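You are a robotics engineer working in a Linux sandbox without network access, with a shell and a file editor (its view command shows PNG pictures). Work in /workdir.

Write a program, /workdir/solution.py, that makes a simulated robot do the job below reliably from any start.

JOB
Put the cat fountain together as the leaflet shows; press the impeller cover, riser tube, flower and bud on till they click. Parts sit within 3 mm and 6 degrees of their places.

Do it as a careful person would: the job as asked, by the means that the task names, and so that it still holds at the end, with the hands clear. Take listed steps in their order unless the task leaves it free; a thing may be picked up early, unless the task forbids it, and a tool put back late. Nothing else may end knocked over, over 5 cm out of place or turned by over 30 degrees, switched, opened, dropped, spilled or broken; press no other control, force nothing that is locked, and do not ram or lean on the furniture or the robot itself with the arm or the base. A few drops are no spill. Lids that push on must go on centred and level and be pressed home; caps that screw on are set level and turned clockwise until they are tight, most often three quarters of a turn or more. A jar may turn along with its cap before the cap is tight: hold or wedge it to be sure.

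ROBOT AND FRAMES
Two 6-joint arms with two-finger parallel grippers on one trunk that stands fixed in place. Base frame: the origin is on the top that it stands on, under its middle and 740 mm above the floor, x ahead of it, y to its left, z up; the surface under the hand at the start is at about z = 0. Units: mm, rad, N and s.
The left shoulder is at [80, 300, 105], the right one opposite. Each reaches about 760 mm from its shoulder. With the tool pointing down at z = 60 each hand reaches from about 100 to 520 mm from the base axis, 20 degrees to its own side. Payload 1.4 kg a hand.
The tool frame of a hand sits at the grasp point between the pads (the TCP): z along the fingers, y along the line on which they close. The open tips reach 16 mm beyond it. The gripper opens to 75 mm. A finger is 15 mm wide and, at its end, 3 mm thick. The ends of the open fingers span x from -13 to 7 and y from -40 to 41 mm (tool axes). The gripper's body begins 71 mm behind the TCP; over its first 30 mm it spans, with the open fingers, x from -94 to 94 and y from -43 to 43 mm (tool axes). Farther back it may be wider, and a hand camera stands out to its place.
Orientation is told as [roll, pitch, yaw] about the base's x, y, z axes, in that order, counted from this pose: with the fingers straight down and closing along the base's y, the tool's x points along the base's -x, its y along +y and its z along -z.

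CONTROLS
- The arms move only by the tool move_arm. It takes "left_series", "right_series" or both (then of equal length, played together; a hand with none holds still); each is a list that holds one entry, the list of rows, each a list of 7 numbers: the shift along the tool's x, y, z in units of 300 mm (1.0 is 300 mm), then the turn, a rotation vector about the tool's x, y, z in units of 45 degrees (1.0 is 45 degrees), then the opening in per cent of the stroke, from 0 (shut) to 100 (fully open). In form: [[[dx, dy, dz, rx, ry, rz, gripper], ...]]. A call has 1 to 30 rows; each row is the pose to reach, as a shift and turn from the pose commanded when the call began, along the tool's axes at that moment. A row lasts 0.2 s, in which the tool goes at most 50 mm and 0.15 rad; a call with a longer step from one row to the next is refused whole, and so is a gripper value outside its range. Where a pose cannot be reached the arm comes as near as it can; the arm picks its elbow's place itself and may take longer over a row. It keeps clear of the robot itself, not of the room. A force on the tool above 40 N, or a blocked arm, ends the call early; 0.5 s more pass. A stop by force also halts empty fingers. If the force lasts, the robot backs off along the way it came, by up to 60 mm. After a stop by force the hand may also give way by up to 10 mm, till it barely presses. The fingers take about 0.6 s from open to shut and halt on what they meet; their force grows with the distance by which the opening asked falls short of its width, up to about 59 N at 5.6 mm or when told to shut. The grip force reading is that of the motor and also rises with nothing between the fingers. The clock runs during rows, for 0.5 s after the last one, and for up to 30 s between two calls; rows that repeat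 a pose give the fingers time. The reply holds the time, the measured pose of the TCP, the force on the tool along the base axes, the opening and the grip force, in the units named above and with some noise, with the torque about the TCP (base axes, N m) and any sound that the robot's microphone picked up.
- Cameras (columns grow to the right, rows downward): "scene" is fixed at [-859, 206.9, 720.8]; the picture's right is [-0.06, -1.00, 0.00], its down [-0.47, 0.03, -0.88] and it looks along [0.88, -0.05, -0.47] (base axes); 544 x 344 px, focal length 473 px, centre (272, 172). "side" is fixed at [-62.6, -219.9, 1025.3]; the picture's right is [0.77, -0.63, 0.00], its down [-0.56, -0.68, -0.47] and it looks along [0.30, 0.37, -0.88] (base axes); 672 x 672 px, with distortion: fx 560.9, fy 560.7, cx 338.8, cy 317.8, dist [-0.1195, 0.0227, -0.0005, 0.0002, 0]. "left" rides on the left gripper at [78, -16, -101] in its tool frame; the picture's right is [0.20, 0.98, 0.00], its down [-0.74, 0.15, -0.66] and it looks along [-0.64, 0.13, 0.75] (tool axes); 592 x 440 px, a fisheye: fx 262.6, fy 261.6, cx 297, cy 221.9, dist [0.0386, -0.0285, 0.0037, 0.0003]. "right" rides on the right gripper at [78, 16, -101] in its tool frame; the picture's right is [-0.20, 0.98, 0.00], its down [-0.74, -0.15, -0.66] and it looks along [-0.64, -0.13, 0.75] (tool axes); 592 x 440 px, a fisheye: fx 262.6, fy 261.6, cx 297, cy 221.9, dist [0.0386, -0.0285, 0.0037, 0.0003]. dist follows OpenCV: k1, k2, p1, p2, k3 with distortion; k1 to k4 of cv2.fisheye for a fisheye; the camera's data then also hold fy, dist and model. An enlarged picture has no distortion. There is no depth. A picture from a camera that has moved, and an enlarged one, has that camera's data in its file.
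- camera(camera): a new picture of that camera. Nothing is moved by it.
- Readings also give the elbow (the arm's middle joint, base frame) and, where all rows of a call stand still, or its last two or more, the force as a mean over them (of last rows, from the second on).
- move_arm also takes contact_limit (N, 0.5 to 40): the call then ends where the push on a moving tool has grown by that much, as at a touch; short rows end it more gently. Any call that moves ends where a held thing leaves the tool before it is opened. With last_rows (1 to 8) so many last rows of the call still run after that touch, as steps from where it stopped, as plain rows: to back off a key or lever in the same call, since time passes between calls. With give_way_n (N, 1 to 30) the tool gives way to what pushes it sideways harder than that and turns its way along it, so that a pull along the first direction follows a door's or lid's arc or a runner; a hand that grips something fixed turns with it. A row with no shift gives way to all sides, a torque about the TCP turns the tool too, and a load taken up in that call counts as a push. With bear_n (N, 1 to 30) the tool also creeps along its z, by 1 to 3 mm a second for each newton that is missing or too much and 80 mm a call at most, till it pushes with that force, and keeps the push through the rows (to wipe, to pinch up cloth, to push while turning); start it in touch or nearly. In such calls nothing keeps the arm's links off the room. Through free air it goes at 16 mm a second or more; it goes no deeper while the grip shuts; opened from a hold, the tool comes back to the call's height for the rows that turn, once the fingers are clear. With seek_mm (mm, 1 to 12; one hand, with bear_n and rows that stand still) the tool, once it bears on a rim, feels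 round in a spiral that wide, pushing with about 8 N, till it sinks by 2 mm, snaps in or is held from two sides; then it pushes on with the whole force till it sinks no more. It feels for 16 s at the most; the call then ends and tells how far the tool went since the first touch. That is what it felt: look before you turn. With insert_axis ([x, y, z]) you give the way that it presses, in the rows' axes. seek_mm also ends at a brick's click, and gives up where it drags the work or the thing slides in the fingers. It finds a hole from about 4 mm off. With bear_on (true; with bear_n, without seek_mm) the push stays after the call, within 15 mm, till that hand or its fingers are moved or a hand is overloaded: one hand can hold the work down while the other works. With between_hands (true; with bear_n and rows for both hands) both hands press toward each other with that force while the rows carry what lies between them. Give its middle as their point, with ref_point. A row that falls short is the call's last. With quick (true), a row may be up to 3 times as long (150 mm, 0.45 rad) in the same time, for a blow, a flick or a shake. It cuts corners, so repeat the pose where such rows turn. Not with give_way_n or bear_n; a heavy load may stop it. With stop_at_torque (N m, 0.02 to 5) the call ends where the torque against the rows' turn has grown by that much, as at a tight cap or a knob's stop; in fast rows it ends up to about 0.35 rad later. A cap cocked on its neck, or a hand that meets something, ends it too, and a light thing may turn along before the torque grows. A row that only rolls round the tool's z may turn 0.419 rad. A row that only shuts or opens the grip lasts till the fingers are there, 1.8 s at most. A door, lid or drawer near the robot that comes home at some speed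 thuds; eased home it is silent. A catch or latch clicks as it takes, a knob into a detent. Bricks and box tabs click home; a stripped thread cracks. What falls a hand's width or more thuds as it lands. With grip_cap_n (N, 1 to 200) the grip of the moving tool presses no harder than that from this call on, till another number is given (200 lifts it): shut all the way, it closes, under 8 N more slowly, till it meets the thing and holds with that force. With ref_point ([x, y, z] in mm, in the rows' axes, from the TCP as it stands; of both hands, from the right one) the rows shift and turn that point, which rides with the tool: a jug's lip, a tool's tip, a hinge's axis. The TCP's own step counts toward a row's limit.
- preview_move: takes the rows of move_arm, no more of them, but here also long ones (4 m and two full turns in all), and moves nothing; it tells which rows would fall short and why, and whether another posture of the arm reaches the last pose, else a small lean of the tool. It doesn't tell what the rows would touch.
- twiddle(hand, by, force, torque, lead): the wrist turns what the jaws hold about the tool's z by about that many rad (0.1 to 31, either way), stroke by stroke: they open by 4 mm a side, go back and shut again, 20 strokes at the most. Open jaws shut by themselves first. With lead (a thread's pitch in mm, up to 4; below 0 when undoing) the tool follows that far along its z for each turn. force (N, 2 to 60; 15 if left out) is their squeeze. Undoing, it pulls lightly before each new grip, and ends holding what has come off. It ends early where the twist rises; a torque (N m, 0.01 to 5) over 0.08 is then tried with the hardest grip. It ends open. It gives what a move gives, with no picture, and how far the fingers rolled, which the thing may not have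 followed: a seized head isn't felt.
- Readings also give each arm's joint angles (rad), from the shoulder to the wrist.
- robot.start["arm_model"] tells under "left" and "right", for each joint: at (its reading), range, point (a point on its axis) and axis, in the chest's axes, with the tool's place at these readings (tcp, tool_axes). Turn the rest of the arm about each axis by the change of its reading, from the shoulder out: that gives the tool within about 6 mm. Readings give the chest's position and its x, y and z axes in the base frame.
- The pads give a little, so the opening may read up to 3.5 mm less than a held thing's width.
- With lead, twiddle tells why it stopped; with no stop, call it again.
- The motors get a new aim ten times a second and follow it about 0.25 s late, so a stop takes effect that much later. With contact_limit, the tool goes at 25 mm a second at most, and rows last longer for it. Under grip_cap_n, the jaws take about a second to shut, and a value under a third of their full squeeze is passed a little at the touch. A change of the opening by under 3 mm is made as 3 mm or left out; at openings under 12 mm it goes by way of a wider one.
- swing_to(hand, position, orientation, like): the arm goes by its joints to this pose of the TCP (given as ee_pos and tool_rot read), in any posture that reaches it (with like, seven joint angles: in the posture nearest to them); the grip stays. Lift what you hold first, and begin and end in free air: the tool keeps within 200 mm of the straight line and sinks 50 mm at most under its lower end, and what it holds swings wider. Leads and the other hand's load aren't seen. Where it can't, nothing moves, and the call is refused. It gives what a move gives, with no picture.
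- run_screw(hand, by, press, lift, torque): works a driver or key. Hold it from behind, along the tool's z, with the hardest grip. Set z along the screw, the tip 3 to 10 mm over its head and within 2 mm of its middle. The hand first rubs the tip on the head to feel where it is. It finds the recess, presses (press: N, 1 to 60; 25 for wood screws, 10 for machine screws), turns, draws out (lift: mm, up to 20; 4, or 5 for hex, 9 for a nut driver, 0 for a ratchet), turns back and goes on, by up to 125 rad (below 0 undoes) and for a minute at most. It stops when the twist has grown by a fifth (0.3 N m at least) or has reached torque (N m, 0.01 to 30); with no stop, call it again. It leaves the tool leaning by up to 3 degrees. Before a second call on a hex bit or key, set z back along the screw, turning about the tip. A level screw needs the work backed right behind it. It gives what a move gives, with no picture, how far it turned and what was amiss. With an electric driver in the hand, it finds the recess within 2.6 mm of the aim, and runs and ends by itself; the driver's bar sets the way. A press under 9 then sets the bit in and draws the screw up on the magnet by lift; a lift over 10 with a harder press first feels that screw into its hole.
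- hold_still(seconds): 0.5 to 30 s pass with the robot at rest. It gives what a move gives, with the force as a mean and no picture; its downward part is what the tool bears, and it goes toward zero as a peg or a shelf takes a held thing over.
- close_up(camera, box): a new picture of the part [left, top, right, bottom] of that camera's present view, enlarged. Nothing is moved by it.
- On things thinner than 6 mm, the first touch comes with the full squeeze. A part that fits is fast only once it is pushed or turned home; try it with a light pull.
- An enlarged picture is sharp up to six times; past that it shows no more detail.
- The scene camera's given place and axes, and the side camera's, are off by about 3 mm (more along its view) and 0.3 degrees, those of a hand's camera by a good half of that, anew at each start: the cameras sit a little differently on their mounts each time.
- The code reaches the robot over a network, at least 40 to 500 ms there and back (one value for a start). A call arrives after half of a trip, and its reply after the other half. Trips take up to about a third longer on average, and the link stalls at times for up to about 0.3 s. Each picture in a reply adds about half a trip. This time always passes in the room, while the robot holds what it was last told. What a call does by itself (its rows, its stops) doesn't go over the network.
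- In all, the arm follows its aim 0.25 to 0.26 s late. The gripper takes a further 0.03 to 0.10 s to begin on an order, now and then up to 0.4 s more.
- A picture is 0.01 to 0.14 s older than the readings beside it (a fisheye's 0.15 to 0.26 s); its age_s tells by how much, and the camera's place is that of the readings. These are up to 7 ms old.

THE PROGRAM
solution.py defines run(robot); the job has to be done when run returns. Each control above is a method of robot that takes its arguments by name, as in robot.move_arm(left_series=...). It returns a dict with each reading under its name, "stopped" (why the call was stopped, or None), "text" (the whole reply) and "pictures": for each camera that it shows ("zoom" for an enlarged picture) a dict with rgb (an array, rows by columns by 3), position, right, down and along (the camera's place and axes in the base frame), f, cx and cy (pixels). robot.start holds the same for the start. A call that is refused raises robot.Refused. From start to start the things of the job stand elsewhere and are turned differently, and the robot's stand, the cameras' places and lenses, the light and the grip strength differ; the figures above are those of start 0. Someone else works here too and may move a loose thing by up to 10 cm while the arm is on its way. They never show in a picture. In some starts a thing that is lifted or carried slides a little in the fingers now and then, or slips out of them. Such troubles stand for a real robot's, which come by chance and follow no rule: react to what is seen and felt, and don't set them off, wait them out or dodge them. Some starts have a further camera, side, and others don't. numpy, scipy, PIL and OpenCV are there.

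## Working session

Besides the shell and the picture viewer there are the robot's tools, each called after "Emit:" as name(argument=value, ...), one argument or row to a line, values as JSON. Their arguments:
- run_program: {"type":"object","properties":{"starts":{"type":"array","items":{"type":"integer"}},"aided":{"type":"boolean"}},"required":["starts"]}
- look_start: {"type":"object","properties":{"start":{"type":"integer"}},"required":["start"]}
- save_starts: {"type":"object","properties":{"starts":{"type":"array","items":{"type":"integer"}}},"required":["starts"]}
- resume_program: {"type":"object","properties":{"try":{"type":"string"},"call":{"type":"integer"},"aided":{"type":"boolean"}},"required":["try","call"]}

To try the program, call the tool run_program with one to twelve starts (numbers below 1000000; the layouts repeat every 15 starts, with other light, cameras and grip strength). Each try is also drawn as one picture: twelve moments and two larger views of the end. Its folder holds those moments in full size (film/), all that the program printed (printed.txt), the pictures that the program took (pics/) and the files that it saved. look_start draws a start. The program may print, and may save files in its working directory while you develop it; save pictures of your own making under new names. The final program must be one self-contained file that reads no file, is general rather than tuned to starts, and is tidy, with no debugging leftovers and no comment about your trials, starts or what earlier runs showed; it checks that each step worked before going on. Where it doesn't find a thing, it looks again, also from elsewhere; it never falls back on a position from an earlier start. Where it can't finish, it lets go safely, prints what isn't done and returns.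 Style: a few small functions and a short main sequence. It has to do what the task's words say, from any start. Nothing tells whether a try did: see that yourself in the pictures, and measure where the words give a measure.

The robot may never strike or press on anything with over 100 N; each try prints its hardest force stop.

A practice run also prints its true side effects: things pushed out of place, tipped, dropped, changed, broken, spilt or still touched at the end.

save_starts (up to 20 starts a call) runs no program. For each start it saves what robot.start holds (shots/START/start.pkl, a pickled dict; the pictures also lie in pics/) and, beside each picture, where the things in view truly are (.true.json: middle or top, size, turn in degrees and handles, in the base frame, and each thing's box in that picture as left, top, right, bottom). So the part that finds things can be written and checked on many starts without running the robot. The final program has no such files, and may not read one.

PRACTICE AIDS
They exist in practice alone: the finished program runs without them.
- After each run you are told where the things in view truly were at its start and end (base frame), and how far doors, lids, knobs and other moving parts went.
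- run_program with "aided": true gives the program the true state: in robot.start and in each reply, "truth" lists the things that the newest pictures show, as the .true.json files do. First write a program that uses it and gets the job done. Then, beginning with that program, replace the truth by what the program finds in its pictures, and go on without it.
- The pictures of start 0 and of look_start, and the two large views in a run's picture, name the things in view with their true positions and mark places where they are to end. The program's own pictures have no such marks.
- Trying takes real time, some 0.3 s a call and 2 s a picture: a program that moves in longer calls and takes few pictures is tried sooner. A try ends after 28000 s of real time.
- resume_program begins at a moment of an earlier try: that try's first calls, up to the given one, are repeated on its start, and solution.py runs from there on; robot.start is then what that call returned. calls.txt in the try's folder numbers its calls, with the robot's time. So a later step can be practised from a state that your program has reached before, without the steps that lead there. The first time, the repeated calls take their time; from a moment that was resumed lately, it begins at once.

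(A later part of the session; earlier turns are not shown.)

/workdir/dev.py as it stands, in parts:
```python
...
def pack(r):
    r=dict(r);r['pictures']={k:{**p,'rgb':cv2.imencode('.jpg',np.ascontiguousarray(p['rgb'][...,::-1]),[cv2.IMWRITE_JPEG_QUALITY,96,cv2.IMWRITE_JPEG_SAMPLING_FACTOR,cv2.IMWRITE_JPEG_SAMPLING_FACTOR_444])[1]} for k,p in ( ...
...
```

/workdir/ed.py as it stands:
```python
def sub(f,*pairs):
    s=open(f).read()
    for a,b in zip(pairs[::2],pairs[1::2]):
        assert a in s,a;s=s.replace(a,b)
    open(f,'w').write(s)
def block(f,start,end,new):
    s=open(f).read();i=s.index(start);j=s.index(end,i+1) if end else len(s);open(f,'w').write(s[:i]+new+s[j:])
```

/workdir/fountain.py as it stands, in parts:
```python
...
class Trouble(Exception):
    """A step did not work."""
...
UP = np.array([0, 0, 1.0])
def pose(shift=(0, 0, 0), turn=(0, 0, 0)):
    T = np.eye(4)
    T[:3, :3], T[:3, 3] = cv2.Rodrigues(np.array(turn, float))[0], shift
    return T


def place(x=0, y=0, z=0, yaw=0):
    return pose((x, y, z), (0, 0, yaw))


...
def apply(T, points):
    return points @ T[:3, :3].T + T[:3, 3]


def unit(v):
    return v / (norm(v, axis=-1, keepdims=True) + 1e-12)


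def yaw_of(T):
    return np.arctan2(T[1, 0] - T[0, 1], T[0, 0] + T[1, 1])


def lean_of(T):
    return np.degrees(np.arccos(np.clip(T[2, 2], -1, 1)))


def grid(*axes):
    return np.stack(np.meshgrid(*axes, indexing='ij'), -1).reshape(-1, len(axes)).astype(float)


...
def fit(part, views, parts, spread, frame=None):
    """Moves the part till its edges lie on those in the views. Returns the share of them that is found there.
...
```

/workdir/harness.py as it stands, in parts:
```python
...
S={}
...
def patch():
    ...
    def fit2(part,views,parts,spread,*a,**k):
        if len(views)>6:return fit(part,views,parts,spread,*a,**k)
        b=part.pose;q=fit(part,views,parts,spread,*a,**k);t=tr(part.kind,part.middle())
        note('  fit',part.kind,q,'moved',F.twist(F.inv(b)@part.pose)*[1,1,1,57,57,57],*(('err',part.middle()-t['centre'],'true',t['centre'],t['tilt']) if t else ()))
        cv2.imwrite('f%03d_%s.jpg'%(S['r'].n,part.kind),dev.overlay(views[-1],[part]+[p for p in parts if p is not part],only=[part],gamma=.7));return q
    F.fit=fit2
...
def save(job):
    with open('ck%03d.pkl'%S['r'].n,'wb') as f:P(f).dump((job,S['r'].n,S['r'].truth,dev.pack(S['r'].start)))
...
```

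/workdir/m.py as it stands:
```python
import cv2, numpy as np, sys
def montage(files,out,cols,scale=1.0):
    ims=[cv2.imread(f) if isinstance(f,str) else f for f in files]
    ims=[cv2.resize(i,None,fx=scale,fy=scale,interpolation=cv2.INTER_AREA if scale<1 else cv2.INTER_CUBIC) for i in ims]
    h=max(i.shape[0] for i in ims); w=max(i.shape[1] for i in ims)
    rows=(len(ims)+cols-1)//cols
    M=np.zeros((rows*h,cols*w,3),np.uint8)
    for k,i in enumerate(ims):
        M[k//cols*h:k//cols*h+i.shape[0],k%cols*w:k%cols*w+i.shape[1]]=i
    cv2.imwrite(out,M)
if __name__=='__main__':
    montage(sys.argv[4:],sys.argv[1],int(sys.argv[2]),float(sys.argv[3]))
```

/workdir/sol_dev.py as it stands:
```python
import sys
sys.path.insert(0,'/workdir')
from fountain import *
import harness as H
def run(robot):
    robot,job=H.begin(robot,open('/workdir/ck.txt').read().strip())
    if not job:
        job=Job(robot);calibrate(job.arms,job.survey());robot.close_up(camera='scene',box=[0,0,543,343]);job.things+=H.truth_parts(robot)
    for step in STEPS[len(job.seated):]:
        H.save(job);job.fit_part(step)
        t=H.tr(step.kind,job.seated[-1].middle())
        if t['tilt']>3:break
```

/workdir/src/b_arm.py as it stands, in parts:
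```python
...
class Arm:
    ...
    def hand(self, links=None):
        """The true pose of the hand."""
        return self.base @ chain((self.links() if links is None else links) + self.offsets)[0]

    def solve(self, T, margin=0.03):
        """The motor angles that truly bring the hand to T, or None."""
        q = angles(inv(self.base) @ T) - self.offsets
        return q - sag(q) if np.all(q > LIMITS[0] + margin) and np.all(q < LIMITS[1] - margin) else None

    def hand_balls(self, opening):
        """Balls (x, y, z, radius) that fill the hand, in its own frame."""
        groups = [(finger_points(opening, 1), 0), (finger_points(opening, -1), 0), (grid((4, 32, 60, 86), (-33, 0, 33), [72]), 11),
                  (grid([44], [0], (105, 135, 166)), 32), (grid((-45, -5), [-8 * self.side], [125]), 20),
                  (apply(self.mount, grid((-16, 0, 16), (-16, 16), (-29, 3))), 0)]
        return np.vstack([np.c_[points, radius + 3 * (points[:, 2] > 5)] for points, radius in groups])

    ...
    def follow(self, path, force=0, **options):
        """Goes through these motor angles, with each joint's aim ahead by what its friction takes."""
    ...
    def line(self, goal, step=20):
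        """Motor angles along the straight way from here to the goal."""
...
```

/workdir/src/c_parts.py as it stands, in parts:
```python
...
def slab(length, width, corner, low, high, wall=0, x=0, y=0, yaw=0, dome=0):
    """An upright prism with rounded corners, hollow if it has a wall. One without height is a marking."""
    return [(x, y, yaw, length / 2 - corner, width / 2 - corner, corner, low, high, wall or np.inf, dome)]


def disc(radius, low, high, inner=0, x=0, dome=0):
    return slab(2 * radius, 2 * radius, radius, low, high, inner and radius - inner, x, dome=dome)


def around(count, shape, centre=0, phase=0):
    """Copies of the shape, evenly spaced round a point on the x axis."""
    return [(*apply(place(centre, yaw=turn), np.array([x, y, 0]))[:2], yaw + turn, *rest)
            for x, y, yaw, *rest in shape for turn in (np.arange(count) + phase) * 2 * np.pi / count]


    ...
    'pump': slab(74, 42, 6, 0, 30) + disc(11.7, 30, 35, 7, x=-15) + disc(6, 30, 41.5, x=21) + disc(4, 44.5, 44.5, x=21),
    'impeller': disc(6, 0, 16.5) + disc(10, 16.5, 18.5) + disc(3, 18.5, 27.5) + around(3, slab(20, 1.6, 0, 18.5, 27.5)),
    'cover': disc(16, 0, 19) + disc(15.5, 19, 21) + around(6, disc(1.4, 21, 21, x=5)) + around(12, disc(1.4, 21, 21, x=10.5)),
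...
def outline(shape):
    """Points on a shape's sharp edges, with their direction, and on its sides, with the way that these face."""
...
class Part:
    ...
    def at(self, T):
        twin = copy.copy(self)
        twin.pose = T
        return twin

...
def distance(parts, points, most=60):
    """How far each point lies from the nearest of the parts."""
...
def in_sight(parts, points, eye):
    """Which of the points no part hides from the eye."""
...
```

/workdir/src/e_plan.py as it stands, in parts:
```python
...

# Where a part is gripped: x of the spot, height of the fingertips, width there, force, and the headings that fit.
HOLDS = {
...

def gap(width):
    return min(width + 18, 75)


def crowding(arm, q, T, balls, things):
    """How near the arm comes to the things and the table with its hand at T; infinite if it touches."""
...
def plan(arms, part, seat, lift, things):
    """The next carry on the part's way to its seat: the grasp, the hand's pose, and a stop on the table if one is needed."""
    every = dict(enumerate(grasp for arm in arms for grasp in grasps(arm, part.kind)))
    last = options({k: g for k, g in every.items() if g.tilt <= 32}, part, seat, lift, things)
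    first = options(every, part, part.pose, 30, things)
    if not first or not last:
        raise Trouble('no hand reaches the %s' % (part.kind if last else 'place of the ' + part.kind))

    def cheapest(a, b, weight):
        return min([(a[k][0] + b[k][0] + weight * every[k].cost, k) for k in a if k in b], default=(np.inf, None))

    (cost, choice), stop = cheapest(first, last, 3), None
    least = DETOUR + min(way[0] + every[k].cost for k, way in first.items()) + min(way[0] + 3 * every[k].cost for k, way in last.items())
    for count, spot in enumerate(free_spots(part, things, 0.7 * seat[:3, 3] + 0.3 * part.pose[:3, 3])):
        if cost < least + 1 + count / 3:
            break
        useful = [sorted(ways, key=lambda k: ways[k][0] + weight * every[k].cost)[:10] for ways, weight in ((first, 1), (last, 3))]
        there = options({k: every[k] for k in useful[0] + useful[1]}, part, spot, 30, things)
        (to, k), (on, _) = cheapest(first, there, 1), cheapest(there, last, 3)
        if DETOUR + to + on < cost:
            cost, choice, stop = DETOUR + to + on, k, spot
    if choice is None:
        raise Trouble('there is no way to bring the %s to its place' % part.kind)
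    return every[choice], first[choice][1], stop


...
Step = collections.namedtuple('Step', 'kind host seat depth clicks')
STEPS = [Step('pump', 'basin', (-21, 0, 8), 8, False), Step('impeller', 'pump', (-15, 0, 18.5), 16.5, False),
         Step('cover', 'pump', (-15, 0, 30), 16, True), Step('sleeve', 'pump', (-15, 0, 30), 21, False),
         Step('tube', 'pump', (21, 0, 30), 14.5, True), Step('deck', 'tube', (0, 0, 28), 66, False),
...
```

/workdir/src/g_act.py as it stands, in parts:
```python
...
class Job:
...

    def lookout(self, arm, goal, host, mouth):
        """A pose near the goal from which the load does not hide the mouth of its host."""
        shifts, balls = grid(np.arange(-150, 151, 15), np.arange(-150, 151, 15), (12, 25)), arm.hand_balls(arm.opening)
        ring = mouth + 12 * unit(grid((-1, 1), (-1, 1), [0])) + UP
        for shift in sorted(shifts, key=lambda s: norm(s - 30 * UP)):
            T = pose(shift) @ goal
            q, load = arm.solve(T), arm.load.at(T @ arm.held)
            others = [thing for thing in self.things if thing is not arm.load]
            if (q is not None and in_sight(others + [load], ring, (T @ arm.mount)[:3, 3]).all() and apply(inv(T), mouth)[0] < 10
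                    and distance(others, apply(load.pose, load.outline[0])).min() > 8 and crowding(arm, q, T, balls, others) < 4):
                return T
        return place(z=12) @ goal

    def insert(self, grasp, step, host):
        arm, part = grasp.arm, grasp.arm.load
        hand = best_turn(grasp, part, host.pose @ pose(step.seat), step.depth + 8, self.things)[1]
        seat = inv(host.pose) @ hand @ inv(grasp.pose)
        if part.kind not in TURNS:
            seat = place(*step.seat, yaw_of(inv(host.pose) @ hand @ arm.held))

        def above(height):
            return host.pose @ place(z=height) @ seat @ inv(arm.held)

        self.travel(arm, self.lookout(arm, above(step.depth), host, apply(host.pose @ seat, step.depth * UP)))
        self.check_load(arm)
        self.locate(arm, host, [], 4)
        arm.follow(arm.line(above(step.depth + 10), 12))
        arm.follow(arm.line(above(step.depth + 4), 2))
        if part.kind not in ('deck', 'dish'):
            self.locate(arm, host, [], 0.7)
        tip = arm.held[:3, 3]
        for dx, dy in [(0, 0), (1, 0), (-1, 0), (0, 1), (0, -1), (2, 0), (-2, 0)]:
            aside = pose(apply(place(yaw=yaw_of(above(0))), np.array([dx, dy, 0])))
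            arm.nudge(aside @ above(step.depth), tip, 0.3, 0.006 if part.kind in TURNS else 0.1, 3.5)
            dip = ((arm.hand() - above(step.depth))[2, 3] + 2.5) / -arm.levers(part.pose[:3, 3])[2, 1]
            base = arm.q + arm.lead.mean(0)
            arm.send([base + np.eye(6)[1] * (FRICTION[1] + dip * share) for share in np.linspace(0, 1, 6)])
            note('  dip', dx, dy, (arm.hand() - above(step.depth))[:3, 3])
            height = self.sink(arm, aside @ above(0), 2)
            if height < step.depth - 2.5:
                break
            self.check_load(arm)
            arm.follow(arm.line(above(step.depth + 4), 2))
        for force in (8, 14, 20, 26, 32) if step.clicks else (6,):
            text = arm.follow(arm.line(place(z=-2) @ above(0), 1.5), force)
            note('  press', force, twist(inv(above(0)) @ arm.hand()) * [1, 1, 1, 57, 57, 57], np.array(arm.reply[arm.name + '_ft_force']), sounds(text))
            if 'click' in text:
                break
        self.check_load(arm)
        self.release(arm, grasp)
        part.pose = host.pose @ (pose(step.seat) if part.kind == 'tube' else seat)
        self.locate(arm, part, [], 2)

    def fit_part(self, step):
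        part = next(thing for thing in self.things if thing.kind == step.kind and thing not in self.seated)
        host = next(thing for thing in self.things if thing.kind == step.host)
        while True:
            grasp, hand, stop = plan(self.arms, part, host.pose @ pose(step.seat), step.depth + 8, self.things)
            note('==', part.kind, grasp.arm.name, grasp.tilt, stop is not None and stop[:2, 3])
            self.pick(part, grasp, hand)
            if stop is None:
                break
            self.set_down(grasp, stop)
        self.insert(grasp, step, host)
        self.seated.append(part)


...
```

```bash
cd /workdir; sed 's/  */ /g; s/\.0,/,/g' runs/017_start41/out.txt | cut -c1-150 | head -190
```

```text
47 == pump left 12 False
49 fit pump 0.72 moved [-0.5 1.3 0.4 0.1 0.1 0.5] err [1.4 0.1 0.7] true [428, 240, 22.0] 0
51 fit pump 0.7 moved [-0.2 -0.4 -0.2 0. 0.1 0.1] err [1. 0.3 0.5] true [428, 240, 22.0] 0
53 nudged 2 [-0.9 0.5 -0.1 0. ]
55 gripped 41.8 [-0.5 -0.5 -0.2]
57 fit pump 0.69 moved [ 0.3 0.9 0.4 0.4 0.1 -0.2] err [ 1.8 -0. 0.7] true [425, 240, 44.0] 1
57 held [-0.2 -0.7 0.5 -0.5 -0.1 -0.1]
60 fit pump 0.45 moved [ 1.2 0.2 0.7 0. -0.6 -0. ] err [-1.1 -2. 0.9] true [411, 84, 55.0] 2
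60 held [-0.7 -0.2 0.9 -0. 0.6 -0. ]
61 fit basin 0.78 moved [-0.7 1. -2.6 -0.2 0.4 0. ] err [ 0.3 -1.1 -2.6] true [272, 82, 48.0] 0
64 fit basin 0.18 moved [-0.6 1.1 0.6 -0.2 -0.2 2.1] err [71.1 1.6 -2. ] true [202, 78, 48.0] 0
88 nudged 23 [-5. 0.4 -4.5 -0. ]
89 dip 0 0 [11.7 3.3 -3.4]
90 sink [ 8.5 0.8 -4.6] [ 7.1 -3.1 0.6] []
91 sink [ 7.6 0.7 -4.8] [ 7.4 -4.5 1.7] []
92 press 6 [ 6.1 0.5 -6.2 0.3 -1.4 0.6] [-0.7 4. -1.7] []
93 fit pump 0.13 moved [ 5.2 0.3 -4.2 -0. -2.2 0.3] err [-7.7 -1.6 -3.7] true [305, 82, 23.0] 1
93 held [-4.9 -0.3 -3.2 0. 2.2 0.2]
97 fit pump 0.09 moved [-4.8 -0.9 2.9 0. -0.2 0.1] err [-6. -0.9 9.2] true [305, 82, 22.0] 0
97 == impeller right 6 False
100 fit impeller 0.71 moved [ 0.8 2.6 -1. 0.2 -0. -0.2] err [ 2.7 -0.1 -1.2] true [487, -265, 14.0] 0
102 fit impeller 0.72 moved [ 0. 0.5 0.1 -0.1 0. 0.1] err [ 3.2 -0. -1.1] true [487, -265, 14.0] 0
106 nudged 4 [0.6 0.4 0.4 0. ]
108 gripped 18.7 [-0.8 -0.1 0.2]
110 fit impeller 0.66 moved [ 0. -0.3 1.1 -1. 0.1 0.1] err [ 1.9 0.9 -1.7] true [487, -266, 41.0] 0
110 held [ 0.4 -0.1 1. 0.1 1. 0.1]
113 fit impeller 0.63 moved [ 0. -0.6 -1. -0.4 -0. 0. ] err [ 1.1 1.3 -0.3] true [297, 79, 87.0] 1
113 held [-0.5 -0. -1. -0. 0.4 0. ]
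114 fit pump 0.67 moved [-5.8 0.6 -5.7 0.3 -0.3 0.3] err [-0.1 -1.2 3.6] true [305, 82, 22.0] 0
117 fit pump 0.67 moved [ 0.1 -0.1 0.1 0. -0.1 0.2] err [-0.1 -1.1 3.7] true [305, 82, 22.0] 0
122 nudged 5 [-0.5 -0.2 -1.4 0. ]
123 dip 0 0 [0.5 0.2 1.1]
124 sink [-0.5 -0.6 14.2] [ 6. 10.1 7.8] []
125 sink [-0.5 -0.9 13.8] [5.3 8.6 9.9] []
126 press 6 [ 0.4 1. 12.7 -0.5 -0.7 0. ] [ 1.9 4. 13.5] []
127 fit impeller 0.56 moved [ 0.3 0.1 -0.1 0.1 -0.2 -0.1] err [ 0.4 1.5 -1.8] true [319, 79, 50.0] 2
127 held [ 0. -0.2 -0.1 -0.2 -0.1 -0. ]
131 fit impeller 0.19 moved [ 1.7 -0.6 -1. 0.1 0. -16.1] err [ -30.4 -171.1 25.6] true [352, 252, 9.0] 78
```

```bash
cd /workdir && cat > lg.sh <<'E'
#!/bin/bash
sed 's/  */ /g; s/\.0\([],]\)/\1/g; s/\[ /[/g; s/,//g; s/\. / /g; s/ \[\]//' runs/$1/out.txt | cut -c1-170
E
chmod +x lg.sh; ./lg.sh 017_start35 | grep -v held; ./lg.sh 017_start36 | grep -v held | awk '$1<70||$1>140'
```

```text
47 == pump left 18 False
49 fit pump 0.7 moved [-2.3 2.7 -0.3 0.1 0.3 0.4] err [-3.1 1.5 -0 ] true [460 369 22] 0
51 fit pump 0.59 moved [-0 -1 -0.3 0.1 0.1 -0 ] err [-2.7 0.6 -0.3] true [460 369 22] 0
54 nudged 3 [0.7 -0.3 1 0 ]
56 gripped 41.9 [-0.3 0.4 -0.2]
58 fit pump 0.57 moved [-0.3 0.2 0.6 0.5 0.2 -0.1] err [-2.1 0.3 1.5] true [456 369 42] 2
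61 fit pump 0.63 moved [0.1 0.2 0.1 0.1 0.1 0.1] err [1.2 -2.3 3.9] true [217 204 57] 1
62 fit basin 0.67 moved [3.7 0.7 2.7 -0.2 -0.5 0.5] err [0.4 -3.3 2.7] true [214 209 48] 0
65 fit basin 0.53 moved [-1 -0.8 0.9 -0 -0.2 -0.5] err [-0.2 -2.1 3.5] true [214 209 48] 0
69 nudged 4 [-1.3 0.4 -2.4 0 ]
70 dip 0 0 [0.7 -0.3 -0.2]
71 sink [0.1 1 1.1] [3.9 -3.9 1.6]
72 sink [-0.1 0.3 -0.1] [-1.1 2.4 11.9]
73 sink [0.2 0.3 -0.1] [-0.9 -1.2 11.7]
74 press 6 [-0.4 0.1 0.5 0.2 0.2 -0 ] [3 -1.1 12.2]
75 fit pump 0.03 moved [-0.6 -0.1 -0.5 -0.1 0.2 0.1] err [0.7 -1.5 3.3] true [216 230 30] 0
79 fit pump 0.68 moved [-0.1 0.3 0.8 0 0.3 -0.2] err [0.9 -2.6 4.3] true [216 230 30] 0
79 == impeller left 0 False
82 fit impeller 0.77 moved [0.5 0.3 -1.9 0 -0.1 0.6] err [0.3 0.5 -2.2] true [382 245 14] 0
84 fit impeller 0.77 moved [0.9 0.8 -0.4 0.2 -0 0 ] err [0.6 1.5 -2.5] true [382 245 14] 0
86 nudged 2 [0.9 0.3 -0.1 0 ]
88 gripped 18.6 [-0.4 -0.5 0.3]
90 fit impeller 0.71 moved [0.2 0.3 1.4 -0.1 -0.1 0.1] err [0.6 0.8 -1.1] true [381 246 41] 0
93 fit impeller 0.69 moved [-0.4 0.1 -0.5 -0.2 0.5 -0.1] err [0.1 -4.8 0.7] true [218 248 86] 1
94 fit pump 0.71 moved [-0.3 -0.6 1 -0 0.1 -0 ] err [0.3 -2.3 5.3] true [216 230 30] 0
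97 fit pump 0.68 moved [-0.7 0.5 -0.8 -0.1 0.1 0.3] err [0.9 -1.7 4.5] true [216 230 30] 0
100 nudged 3 [-1.2 0.7 -3.9 0 ]
101 dip 0 0 [-0.6 -0.1 -2.4]
102 sink [-1.1 0.8 14.1] [1.3 -1.3 9.3]
103 fit impeller 0.63 moved [0.1 -0 0.1 0.1 -0.5 0 ] err [-0 -4.1 0.7] true [218 248 58] 1
107 nudged 3 [-0.9 0.3 -2.3 -0 ]
108 dip 1 0 [-0.2 -0.6 -2.5]
109 sink [-0.8 0.8 14.3] [2.8 -0.4 9.8]
110 fit impeller 0.65 moved [-0.2 -0.1 0.1 -0 0.1 0 ] err [0.2 -5 0.9] true [218 248 58] 1
114 nudged 3 [-1.1 0.6 -3.2 0 ]
115 dip -1 0 [0.7 0.4 -2.5]
116 sink [-0.5 -0.2 14 ] [1.7 -4.5 9.8]
117 fit impeller 0.61 moved [-0.1 0 0.3 -0 0.3 -0 ] err [-0.2 -5.2 0.8] true [219 249 58] 1
121 nudged 3 [-0.5 0.5 -2.4 -0 ]
122 dip 0 1 [0.4 -0.2 -2 ]
123 sink [-0.9 0.4 14.6] [2.7 -2.1 9.4]
124 fit impeller 0.63 moved [-0.1 -0 0 0.1 -0.1 0 ] err [0.1 -4.5 1.1] true [219 248 58] 1
128 nudged 3 [-1.7 0.8 -4.8 -0 ]
129 dip 0 -1 [-0.8 0.4 -1.9]
130 sink [-0.5 0.9 14.6] [3.6 -0.8 10.9]
131 fit impeller 0.64 moved [-0 0.2 0 0.2 0 -0 ] err [0.7 -4.9 1.2] true [217 249 58] 1
134 nudged 2 [-0.9 0.4 -2.6 0 ]
135 dip 2 0 [0.4 -0.9 -2.4]
136 sink [0.1 0.1 7.4] [5.3 0 2.2]
137 sink [-0.5 0.3 -0.2] [0.1 0.4 3.5]
138 sink [-0.6 0.1 -0.7] [0.2 -0.4 10.6]
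139 press 6 [2.1 -0.7 -0.7 -0 -0.6 -0 ] [-4 -4.1 11.8]
140 fit impeller 0.69 moved [0.2 -0 -0.4 0.1 -0 0.1] err [-0.1 -5.2 0.4] true [218 246 43] 0
144 fit impeller 0.82 moved [1.5 -0.2 -2.2 0.2 -0.3 0 ] err [0.6 -4.2 1.3] true [218 246 41] 0
144 == cover left 0 False
147 fit cover 0.77 moved [1.3 0.3 0.2 -0.1 -0.1 0.5] err [-1 -0.9 0.2] true [413 297 11] 0
149 fit cover 0.79 moved [-0.2 0.1 -0.4 0 -0.1 0.1] err [-0.7 -0.9 -0.2] true [413 297 11] 0
151 nudged 2 [-0.2 -0.7 -0.8 0 ]
153 gripped 30.2 [0.7 0.5 1 ]
155 fit cover 0.81 moved [0 -0.3 0.3 -0 -0 -0.1] err [-1.4 -0.3 1.3] true [413 297 36] 1
158 fit cover 0.73 moved [0.1 0.2 -0.1 0.1 -0.1 0 ] err [0.2 -2.5 3.3] true [219 232 92] 0
159 fit pump 0.67 moved [0.2 -0.2 -0 0.1 0.2 0.1] err [0.6 -2 4.5] true [216 230 30] 0
162 fit pump 0.66 moved [-0.4 0.1 -0.2 0.1 -0.1 0.2] err [0.7 -1.5 4.3] true [216 230 30] 0
163 nudged 1 [-1.1 0.9 -3.6 0 ]
164 dip 0 0 [-0.4 -0.4 -2.3]
165 sink [0.5 -0.9 7.7] [1.6 -3.2 2.5]
166 sink [-0.3 0 1 ] [2.9 -3 2.7]
167 sink [-0.4 -0.5 -0 ] [-1.2 -2.2 10.9]
168 sink [0.3 0.1 0.1] [0.4 -1.1 10.4]
169 press 8 [1.1 -0.1 -0.6 -0.2 -0.2 -0.2] [-1.7 -0.2 13.3]
170 press 14 [0.8 -0.3 -0.4 0.4 -0.4 0.4] [1 -2 15.4]
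171 press 20 [1 -1.1 -3.5 -0.6 -0.3 0.2] [-5.3 -3.1 23.1] ['heard: snap']
172 press 26 [1.9 -0.2 -1.8 -0 -0.7 0 ] [1.3 -1 21.2]
173 press 32 [1 -3.1 -5.2 -1 -0.4 0.1] [-0.8 -0.2 27.5]
174 fit cover 0.72 moved [-0.2 0 -0.1 0 0.1 -0.1] err [-2.8 -2.6 -1.7] true [218 245 49] 0
178 fit cover 0.73 moved [0 0.2 0.8 0.1 0.1 -0 ] err [0.6 -1.6 4.3] true [218 245 49] 0
178 == sleeve left 0 False
182 fit sleeve 0.86 moved [-2.5 3.4 -1.7 0.6 0.5 0 ] err [-3.7 -1.7 -2 ] true [403 685 12] 0
184 fit sleeve 0.85 moved [2.7 1.1 1.7 -0.3 -0.1 -0 ] err [-4.3 1.2 -0.2] true [403 685 12] 0
189 nudged 5 [-0.8 -0.5 0.1 0 ]
191 gripped 37.8 [-1 -0.9 -1.4]
193 fit sleeve 0.25 moved [-1.5 0.2 -0.6 -0.3 0.1 0.4] err [-6.1 0.3 -1.7] true [404 686 48] 2
197 fit sleeve 0.27 moved [-0.5 0.1 0.1 0.6 -0.1 0.3] err [3 -3 3.1] true [216 218 98] 0
198 fit pump 0.76 moved [0.6 -0.2 -0.1 0.1 0.2 -0.2] err [0.4 -2.2 4.2] true [216 230 30] 0
201 fit pump 0.71 moved [-0.7 0.1 -0.1 -0.1 -0.2 0.1] err [0.7 -1.4 4.1] true [216 230 30] 0
202 nudged 1 [-0.5 0.6 -2.9 0 ]
203 dip 0 0 [-0.1 -0.3 -0.9]
204 sink [-0.5 0.1 19.7] [-0.5 -3.9 8.6]
205 fit sleeve 0.31 moved [-0.3 0.4 0.3 0.9 -0.1 0.1] err [2.7 -2.8 2.7] true [216 246 71] 1
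212 nudged 6 [-1 0.3 -2.2 -0 ]
213 dip 1 0 [1 -0.2 -1 ]
214 sink [0.7 0.7 19.5] [3 -0.7 8.9]
215 fit sleeve 0.3 moved [-0.5 -0.1 0.7 0.2 -0 0.2] err [3 -2.8 2.7] true [217 246 71] 0
219 nudged 3 [-0.5 0.5 -2.4 -0 ]
220 dip -1 0 [0 0.9 -0.7]
221 sink [-0.8 0.4 19.7] [2.3 -0.9 8.3]
222 fit sleeve 0.32 moved [-0.5 -0.1 0.4 0.8 -0.1 0.1] err [3.7 -3.1 2.7] true [215 248 71] 1
226 nudged 3 [-0.7 1 -4.6 -0 ]
227 dip 0 1 [0.8 -0.4 -0.4]
228 sink [-0.4 -0.2 20.1] [1.1 -2.6 8.2]
229 fit sleeve 0.36 moved [-0.2 0.4 -1.1 -0.2 0.1 0.1] err [3.5 -3.4 1.6] true [216 246 71] 1
233 nudged 3 [-1.6 0.7 -4.7 -0 ]
234 dip 0 -1 [-0.3 1.1 -1.5]
235 sink [0.3 0.8 18.5] [2.7 -1.7 9.1]
236 sink [0.3 -0.1 16.2] [-0.2 1.6 8.1]
237 sink [0.4 0.4 15 ] [-1.4 -0.2 9.7]
238 sink [0.2 0.4 14.3] [0.7 2 11 ]
239 press 6 [-0.8 -0.9 11.2 0.6 -0.2 0.2] [-4.5 -0.5 23.5]
240 fit sleeve 0.3 moved [-0 2.2 2.4 1.5 -0 -1.2] err [2.8 -5.9 -3.8] true [215 248 71] 2
244 fit sleeve 0.29 moved [-1.2 1.1 -0.9 -0 0 -0 ] err [46.8 -12.8 20.7] true [173 255 32] 136
47 == pump left 12 False
49 fit pump 0.76 moved [1.9 -2.1 2.5 0 0.3 -0.5] err [0.4 2.9 2.7] true [479 201 22] 0
51 fit pump 0.72 moved [0.2 -0.1 -0.5 -0 0.1 -0.1] err [0.4 3.2 2.2] true [479 201 22] 0
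54 nudged 3 [0.3 0.9 0.3 0 ]
56 gripped 41.7 [0.5 -0.8 -0.5]
58 fit pump 0.69 moved [0.6 -0.9 0.3 -0.2 0.2 0.1] err [0.4 3.2 2.8] true [476 202 44] 1
61 fit pump 0.52 moved [-0.1 -0.1 -0.1 0.1 -0.4 0.1] err [-2.3 -0.2 2.4] true [369 203 59] 1
62 fit basin 0.8 moved [0 -1.1 -0.1 0 0.2 0.2] err [-1.1 0.4 -0.1] true [298 79 48] 0
65 fit basin 0.22 moved [0.3 0.1 0.4 -0 0.2 0.7] err [35.8 66 0.3] true [261 13 48] 0
142 nudged 5 [-0.1 0.6 0 0 ]
144 gripped 30.3 [-0.4 -0.5 0.4]
146 fit cover 0.82 moved [0.7 -0.7 0.3 0.3 0.4 0.1] err [-2 0.5 2.5] true [465 297 35] 1
149 fit cover 0.75 moved [-0 -0.1 -0.2 0 0.1 -0.1] err [1.8 1.5 1.9] true [320 109 86] 0
150 fit pump 0.76 moved [1 0.8 -3.9 0.1 -0.1 -0.2] err [2.1 2 3.5] true [313 108 22] 0
153 fit pump 0.68 moved [-0 -0 -0.6 0 0.1 0.2] err [2 2 2.9] true [313 108 22] 0
157 nudged 4 [-0.3 0.6 -3.5 0 ]
158 dip 0 0 [0.2 -0.5 -1.5]
159 sink [-1.5 0.9 6.4] [5 -3.6 2.3]
160 sink [-1.8 0.8 5.7] [3.2 -3.2 6.4]
161 press 8 [-0.1 -2.1 4.9 -0.3 -0.1 0.1] [1.1 -1.2 17 ]
162 press 14 [-0.1 -2.8 4.4 -0.2 -0.1 0 ] [0.2 -1.5 22.7]
163 press 20 [-0.7 -5 1.5 -0.8 0.1 0 ] [0.8 -1.6 26.7]
164 press 26 [-0.7 -5.3 -0.5 -1.2 0.2 0 ] [1 0.3 29.9]
165 press 32 [-0.7 -5.4 -0.8 -1.3 0.2 -0 ] [1.5 -1.2 35.8]
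166 fit cover 0.76 moved [-0.1 0.1 0.2 -0.5 0.6 -0.2] err [-2.1 2.9 -3.6] true [319 124 46] 1
170 fit cover 0.71 moved [0 0.6 1.5 -0 0.2 -1.7] err [1.3 2 2.6] true [320 122 42] 0
170 == sleeve left 0 False
173 fit sleeve 0.93 moved [0.6 1.3 1.2 -0.3 -0.1 0 ] err [-1.3 0.5 0.9] true [436 378 12] 0
175 fit sleeve 0.92 moved [0.2 -0.3 -0 -0.2 0 0 ] err [-1.1 0.7 0.9] true [436 378 12] 0
179 nudged 4 [0.3 0.9 -0 0 ]
181 gripped 38.4 [-0.8 -0.9 -0.1]
183 fit sleeve 0.25 moved [-1.2 0.7 -2.6 -0 -0 -0.2] err [-1.1 -0.6 1.2] true [436 377 39] 0
186 fit sleeve 0.28 moved [0.6 0.4 -0.2 0.4 0.2 0 ] err [0.5 1.1 1.1] true [322 93 88] 0
187 fit pump 0.7 moved [-0.3 0.2 -0 -0 0.1 -0.1] err [1.3 1.1 2.9] true [314 109 22] 0
190 fit pump 0.65 moved [-0.4 0.4 -0.3 -0.1 -0.1 0.2] err [2 1.3 2.5] true [314 109 22] 0
196 nudged 6 [-0.6 1 -4.3 0 ]
197 dip 0 0 [0.7 -1 0.3]
198 sink [-0.1 -1.1 21 ] [3.5 -4.9 7.5]
199 fit sleeve 0.26 moved [-0.3 -0.5 -0.3 -0.4 -0.1 0 ] err [-0.8 1.5 0.6] true [323 121 64] 0
202 nudged 2 [-0.3 0 -3.3 0 ]
203 dip 1 0 [-0.2 -0.7 -0.2]
204 sink [-0.2 0 20.7] [5.6 -4.1 6.1]
205 fit sleeve 0.25 moved [0.2 -0 -0.7 0.2 -0 0.1] err [-0.8 1.6 -0.1] true [323 121 64] 0
211 nudged 5 [-0.4 0.4 -3.7 0 ]
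212 dip -1 0 [0.4 0.7 -0.7]
213 sink [-0.4 0.1 19.5] [3.8 -5 7.4]
214 sink [-0 0.1 19 ] [1.9 -2.4 9.9]
215 fit sleeve 0.26 moved [0.5 -0.3 0.1 0.1 -0.2 0.1] err [-0.8 0.2 -0.9] true [324 124 64] 0
220 nudged 4 [-0.6 0.4 -4.6 0 ]
221 dip 0 1 [1 -0.3 -0.1]
222 sink [-0.4 -0.4 19.2] [4.2 -4 5.8]
223 sink [0.4 0.2 18.9] [1 -1.7 9.4]
224 fit sleeve 0.24 moved [-0.7 0.1 0.8 -0.2 -0.1 -0.1] err [-0.3 1.2 -0.3] true [324 123 64] 0
229 nudged 4 [-0.5 0.3 -3.6 -0 ]
230 dip 0 -1 [-0.4 0.5 -0.4]
231 sink [-0.3 -0.2 20 ] [4.2 -4.3 6.5]
232 fit sleeve 0.27 moved [-0.6 0.3 0.9 0.1 0.1 -0.2] err [-0.6 1.7 0.8] true [322 123 64] 0
241 nudged 8 [-0.8 0.7 -3.7 0 ]
242 dip 2 0 [-0.2 -1.7 0.5]
243 sink [0.5 -0.2 21.3] [4.9 -4.1 7.1]
244 fit sleeve 0.24 moved [0.2 -0.2 -0 -0.5 -0.2 -0.1] err [-0.6 1.6 1.2] true [323 120 64] 0
248 nudged 3 [-0.5 0.8 -4.1 0 ]
249 dip -2 0 [1.1 0.5 0.5]
250 sink [-0.9 -1.3 20.7] [3.3 -6.1 6.9]
251 fit sleeve 0.31 moved [-0.3 0.1 0.4 -0.1 0.1 -0.2] err [-1.3 2.5 1.1] true [324 122 64] 0
253 press 6 [-0.6 -0.1 10.1 0.3 0.2 -0.1] [2.2 -3.1 18.2] ['heard: snap']
254 fit sleeve 0.26 moved [2.3 -3.8 3.3 -1.2 -0.8 1 ] err [-3 -1.5 -5.6] true [324 122 63] 0
258 fit sleeve 0.17 moved [-3.9 -2.6 -0.8 0.2 -0.1 0 ] err [-72.6 20.5 31.2] true [391 105 12] 180
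```

```bash
cd /workdir && cd runs/017_start35 && python ../../m.py ../../v/a.png 3 1 f084* f090* f155* f184* f193* f162*
```

```text
(no output)
```

View /workdir/v/a.png

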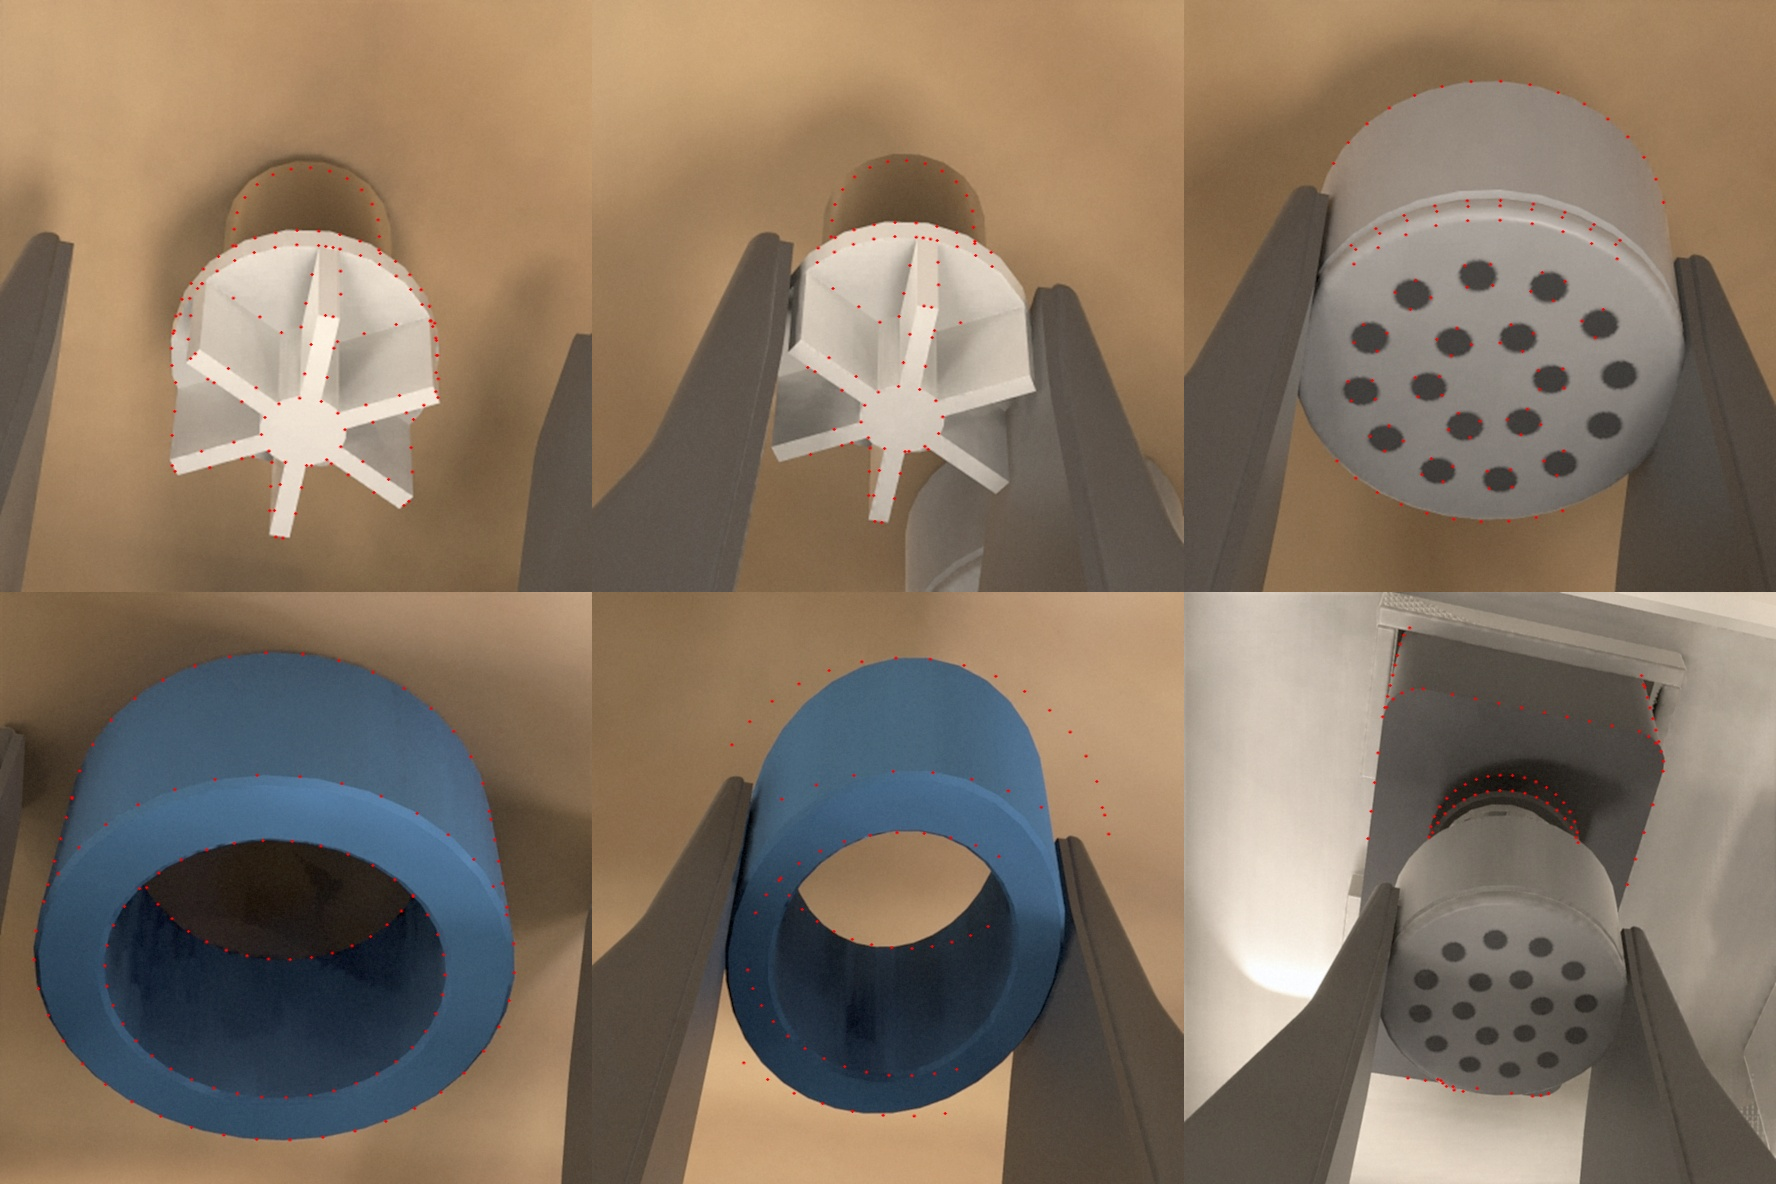

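```bash
cd /workdir && export OMP_NUM_THREADS=1 && python - <<'E'
from ed import *
block('src/e_plan.py','# Where a part is gripped','def gap(','''# Where a part is gripped: the spot (x, y, height of the fingertips), the width there, the force, the headings that fit.
# A rough hold serves only to fetch the part from afar.
Hold = collections.namedtuple('Hold', 'spot width force headings rough', defaults=((0,), False))
HOLDS = {
    'pump': [Hold((0, 0, 13), 42, 40, (0, 180)), Hold((9, 0, 13), 42, 40, (180,)), Hold((21, 0, 31.5), 12, 55, range(0, 360, 20), True)],
    'impeller': [Hold((0, 0, 17), 19.5, 25)],
    'cover': [Hold((0, 0, 5), 32, 50)],
    'sleeve': [Hold((-2, 19.5, 15), 8, 12), Hold((-2, -19.5, 15), 8, 12), Hold((0, 0, 5), 47, 6, rough=True)],
    'tube': [Hold((0, 0, 34), 18, 55)],
    'deck': [Hold((0, 0, 9.5), 32, 55, range(0, 180, 15))],
    'filter': [Hold((0, 0, 6), 49, 25)],
    'dish': [Hold((0, 0, 11.5), 32, 55, range(0, 180, 15))],
    'flower': [Hold((0, 0, 20), 12, 55), Hold((0, 0, 8), 53, 30, rough=True)],
    'bud': [Hold((0, 0, 2.5), 23, 50)],
}
TURNS = {'pump': 1, 'deck': 2, 'dish': 2}       # how many ways round a part fits; the others are round
Grasp = collections.namedtuple('Grasp', 'arm pose width force rough cost')


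def grasps(arm, kind):
    """The ways to hold a part that stands upright, with the hand's pose in the part's frame."""
    for spot, width, force, headings, rough in HOLDS[kind]:
        for heading, tilt in itertools.product(headings, (0, 6, 12, 18, 24, 32, 40, 46, 50, 53, -10, -20, -30, -40)):
            t = np.radians(tilt)
            for short in (0, 0.12 * width, 0.24 * width)[:1 + 2 * (tilt >= 50)]:
                G = place(*spot, np.radians(heading)) @ pose((-short, 0, 8 * np.cos(t) + 6 * abs(np.sin(t))), (0, -t, 0))
                yield Grasp(arm, G @ place(z=8), width, force, rough or abs(tilt) > 32, (tilt / 15) ** 2 + 4 * rough + short)


''')
sub('src/e_plan.py','if g.tilt <= 32','if not g.rough',"Step('sleeve', 'pump', (-15, 0, 30), 21, False)","Step('sleeve', 'cover', (0, 0, 0), 21, False)")
sub('src/c_parts.py',"disc(6, 0, 16.5) + disc(10, 16.5, 18.5) + disc(3, 18.5, 27.5) + around(3, slab(20, 1.6, 0, 18.5, 27.5))","disc(6.5, 0, 17) + disc(9.8, 17, 19) + disc(3, 19, 28) + around(3, slab(19.6, 1.5, 0, 19, 28))")
block('src/g_act.py','    def lookout','    def insert','''    def lookout(self, arm, goal, host):
        """A pose near the goal from which the load does not hide its host."""
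        balls, others = arm.hand_balls(arm.opening), [thing for thing in self.things if thing is not arm.load]
        mouth = apply(host.pose, host.height * UP) + 12 * unit(grid((-1, 0, 1), (-1, 0, 1), [0])) + UP
        for shift in sorted(grid(*[np.arange(-150, 151, 15)] * 2, (14, 30)), key=norm) if host.kind == 'tube' else ():
            T = pose(shift) @ goal
            q, load = arm.solve(T), arm.load.at(T @ arm.held)
            if (q is not None and apply(inv(T), mouth)[:, 0].max() < 0 and in_sight([load], mouth, (T @ arm.mount)[:3, 3]).all()
                    and distance(others, apply(load.pose, load.outline[0])).min() > 10 and crowding(arm, q, T, balls, others) < 4):
                return T
        return next(place(z=z) @ goal for z in (40, 25, 12) if z == 12 or arm.solve(place(z=z) @ goal) is not None)

''')
sub('src/g_act.py',", host, apply(host.pose @ seat, step.depth * UP)))",", host))","if part.kind not in ('deck', 'dish'):","if host.kind != 'tube':","'click' in","'heard' in","grasp.tilt","lean_of(grasp.pose)",
'''        tip = arm.held[:3, 3]
        for dx, dy in [(0, 0), (1, 0), (-1, 0), (0, 1), (0, -1), (2, 0), (-2, 0)]:
            aside = pose(apply(place(yaw=yaw_of(above(0))), np.array([dx, dy, 0])))
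''','''        tip, bias = arm.held[:3, 3], np.zeros(3)
        for dx, dy in [(0, 0), (0, 0), (0.9, 0), (-0.9, 0), (0, 0.9), (0, -0.9), (1.8, 0), (-1.8, 0)]:
            aside = pose(bias + apply(place(yaw=yaw_of(above(0))), np.array([dx, dy, 0])))
''','''            if height < step.depth - 2.5:
                break
''','''            if height < step.depth - min(4.5, step.depth / 2):
                break
            ray = part.pose[:3, 3] - (arm.hand() @ arm.mount)[:3, 3]
            bias = ray / ray[2] * (height - step.depth)
''','''            arm.follow(arm.line(above(step.depth + 4), 2))
        for force''','''            arm.follow(arm.line(above(step.depth + 4), 2))
        else:
            raise Trouble('missed')
        for force''',"(8, 14, 20, 26, 32) if step.clicks else (6,)","(12, 20, 26, 32) if step.clicks else ()",
"(pose(step.seat) if part.kind == 'tube' else seat)","(pose(step.seat) if part.kind in ('tube', 'deck') else seat)")
sub('harness.py',"        cv2.imwrite('f%03d_%s.jpg'","""        v=views[-1];pickle.dump(dict(n=S['r'].n,kind=part.kind,q=q,pose=part.pose,before=b,spread=spread,cam=v.pose,clear=np.packbits(v.clear),lens=dev.pack({'pictures':{0:v.lens}}),truth=t,held=v.arm.load is part,hand=v.arm.hand(),others=[(p.kind,p.pose) for p in parts if p is not part and p.kind in F.SHAPES]),open('fits.pkl','ab'))
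        cv2.imwrite('f%03d_%s.jpg'""")
sub('sol_dev.py',"        H.save(job);job.fit_part(step)","        H.save(job)\n        try:job.fit_part(step)\n        except Trouble as e:print(e);break")
E
./build.sh; cp sol_dev.py solution.py
```

```text
(no output)
```

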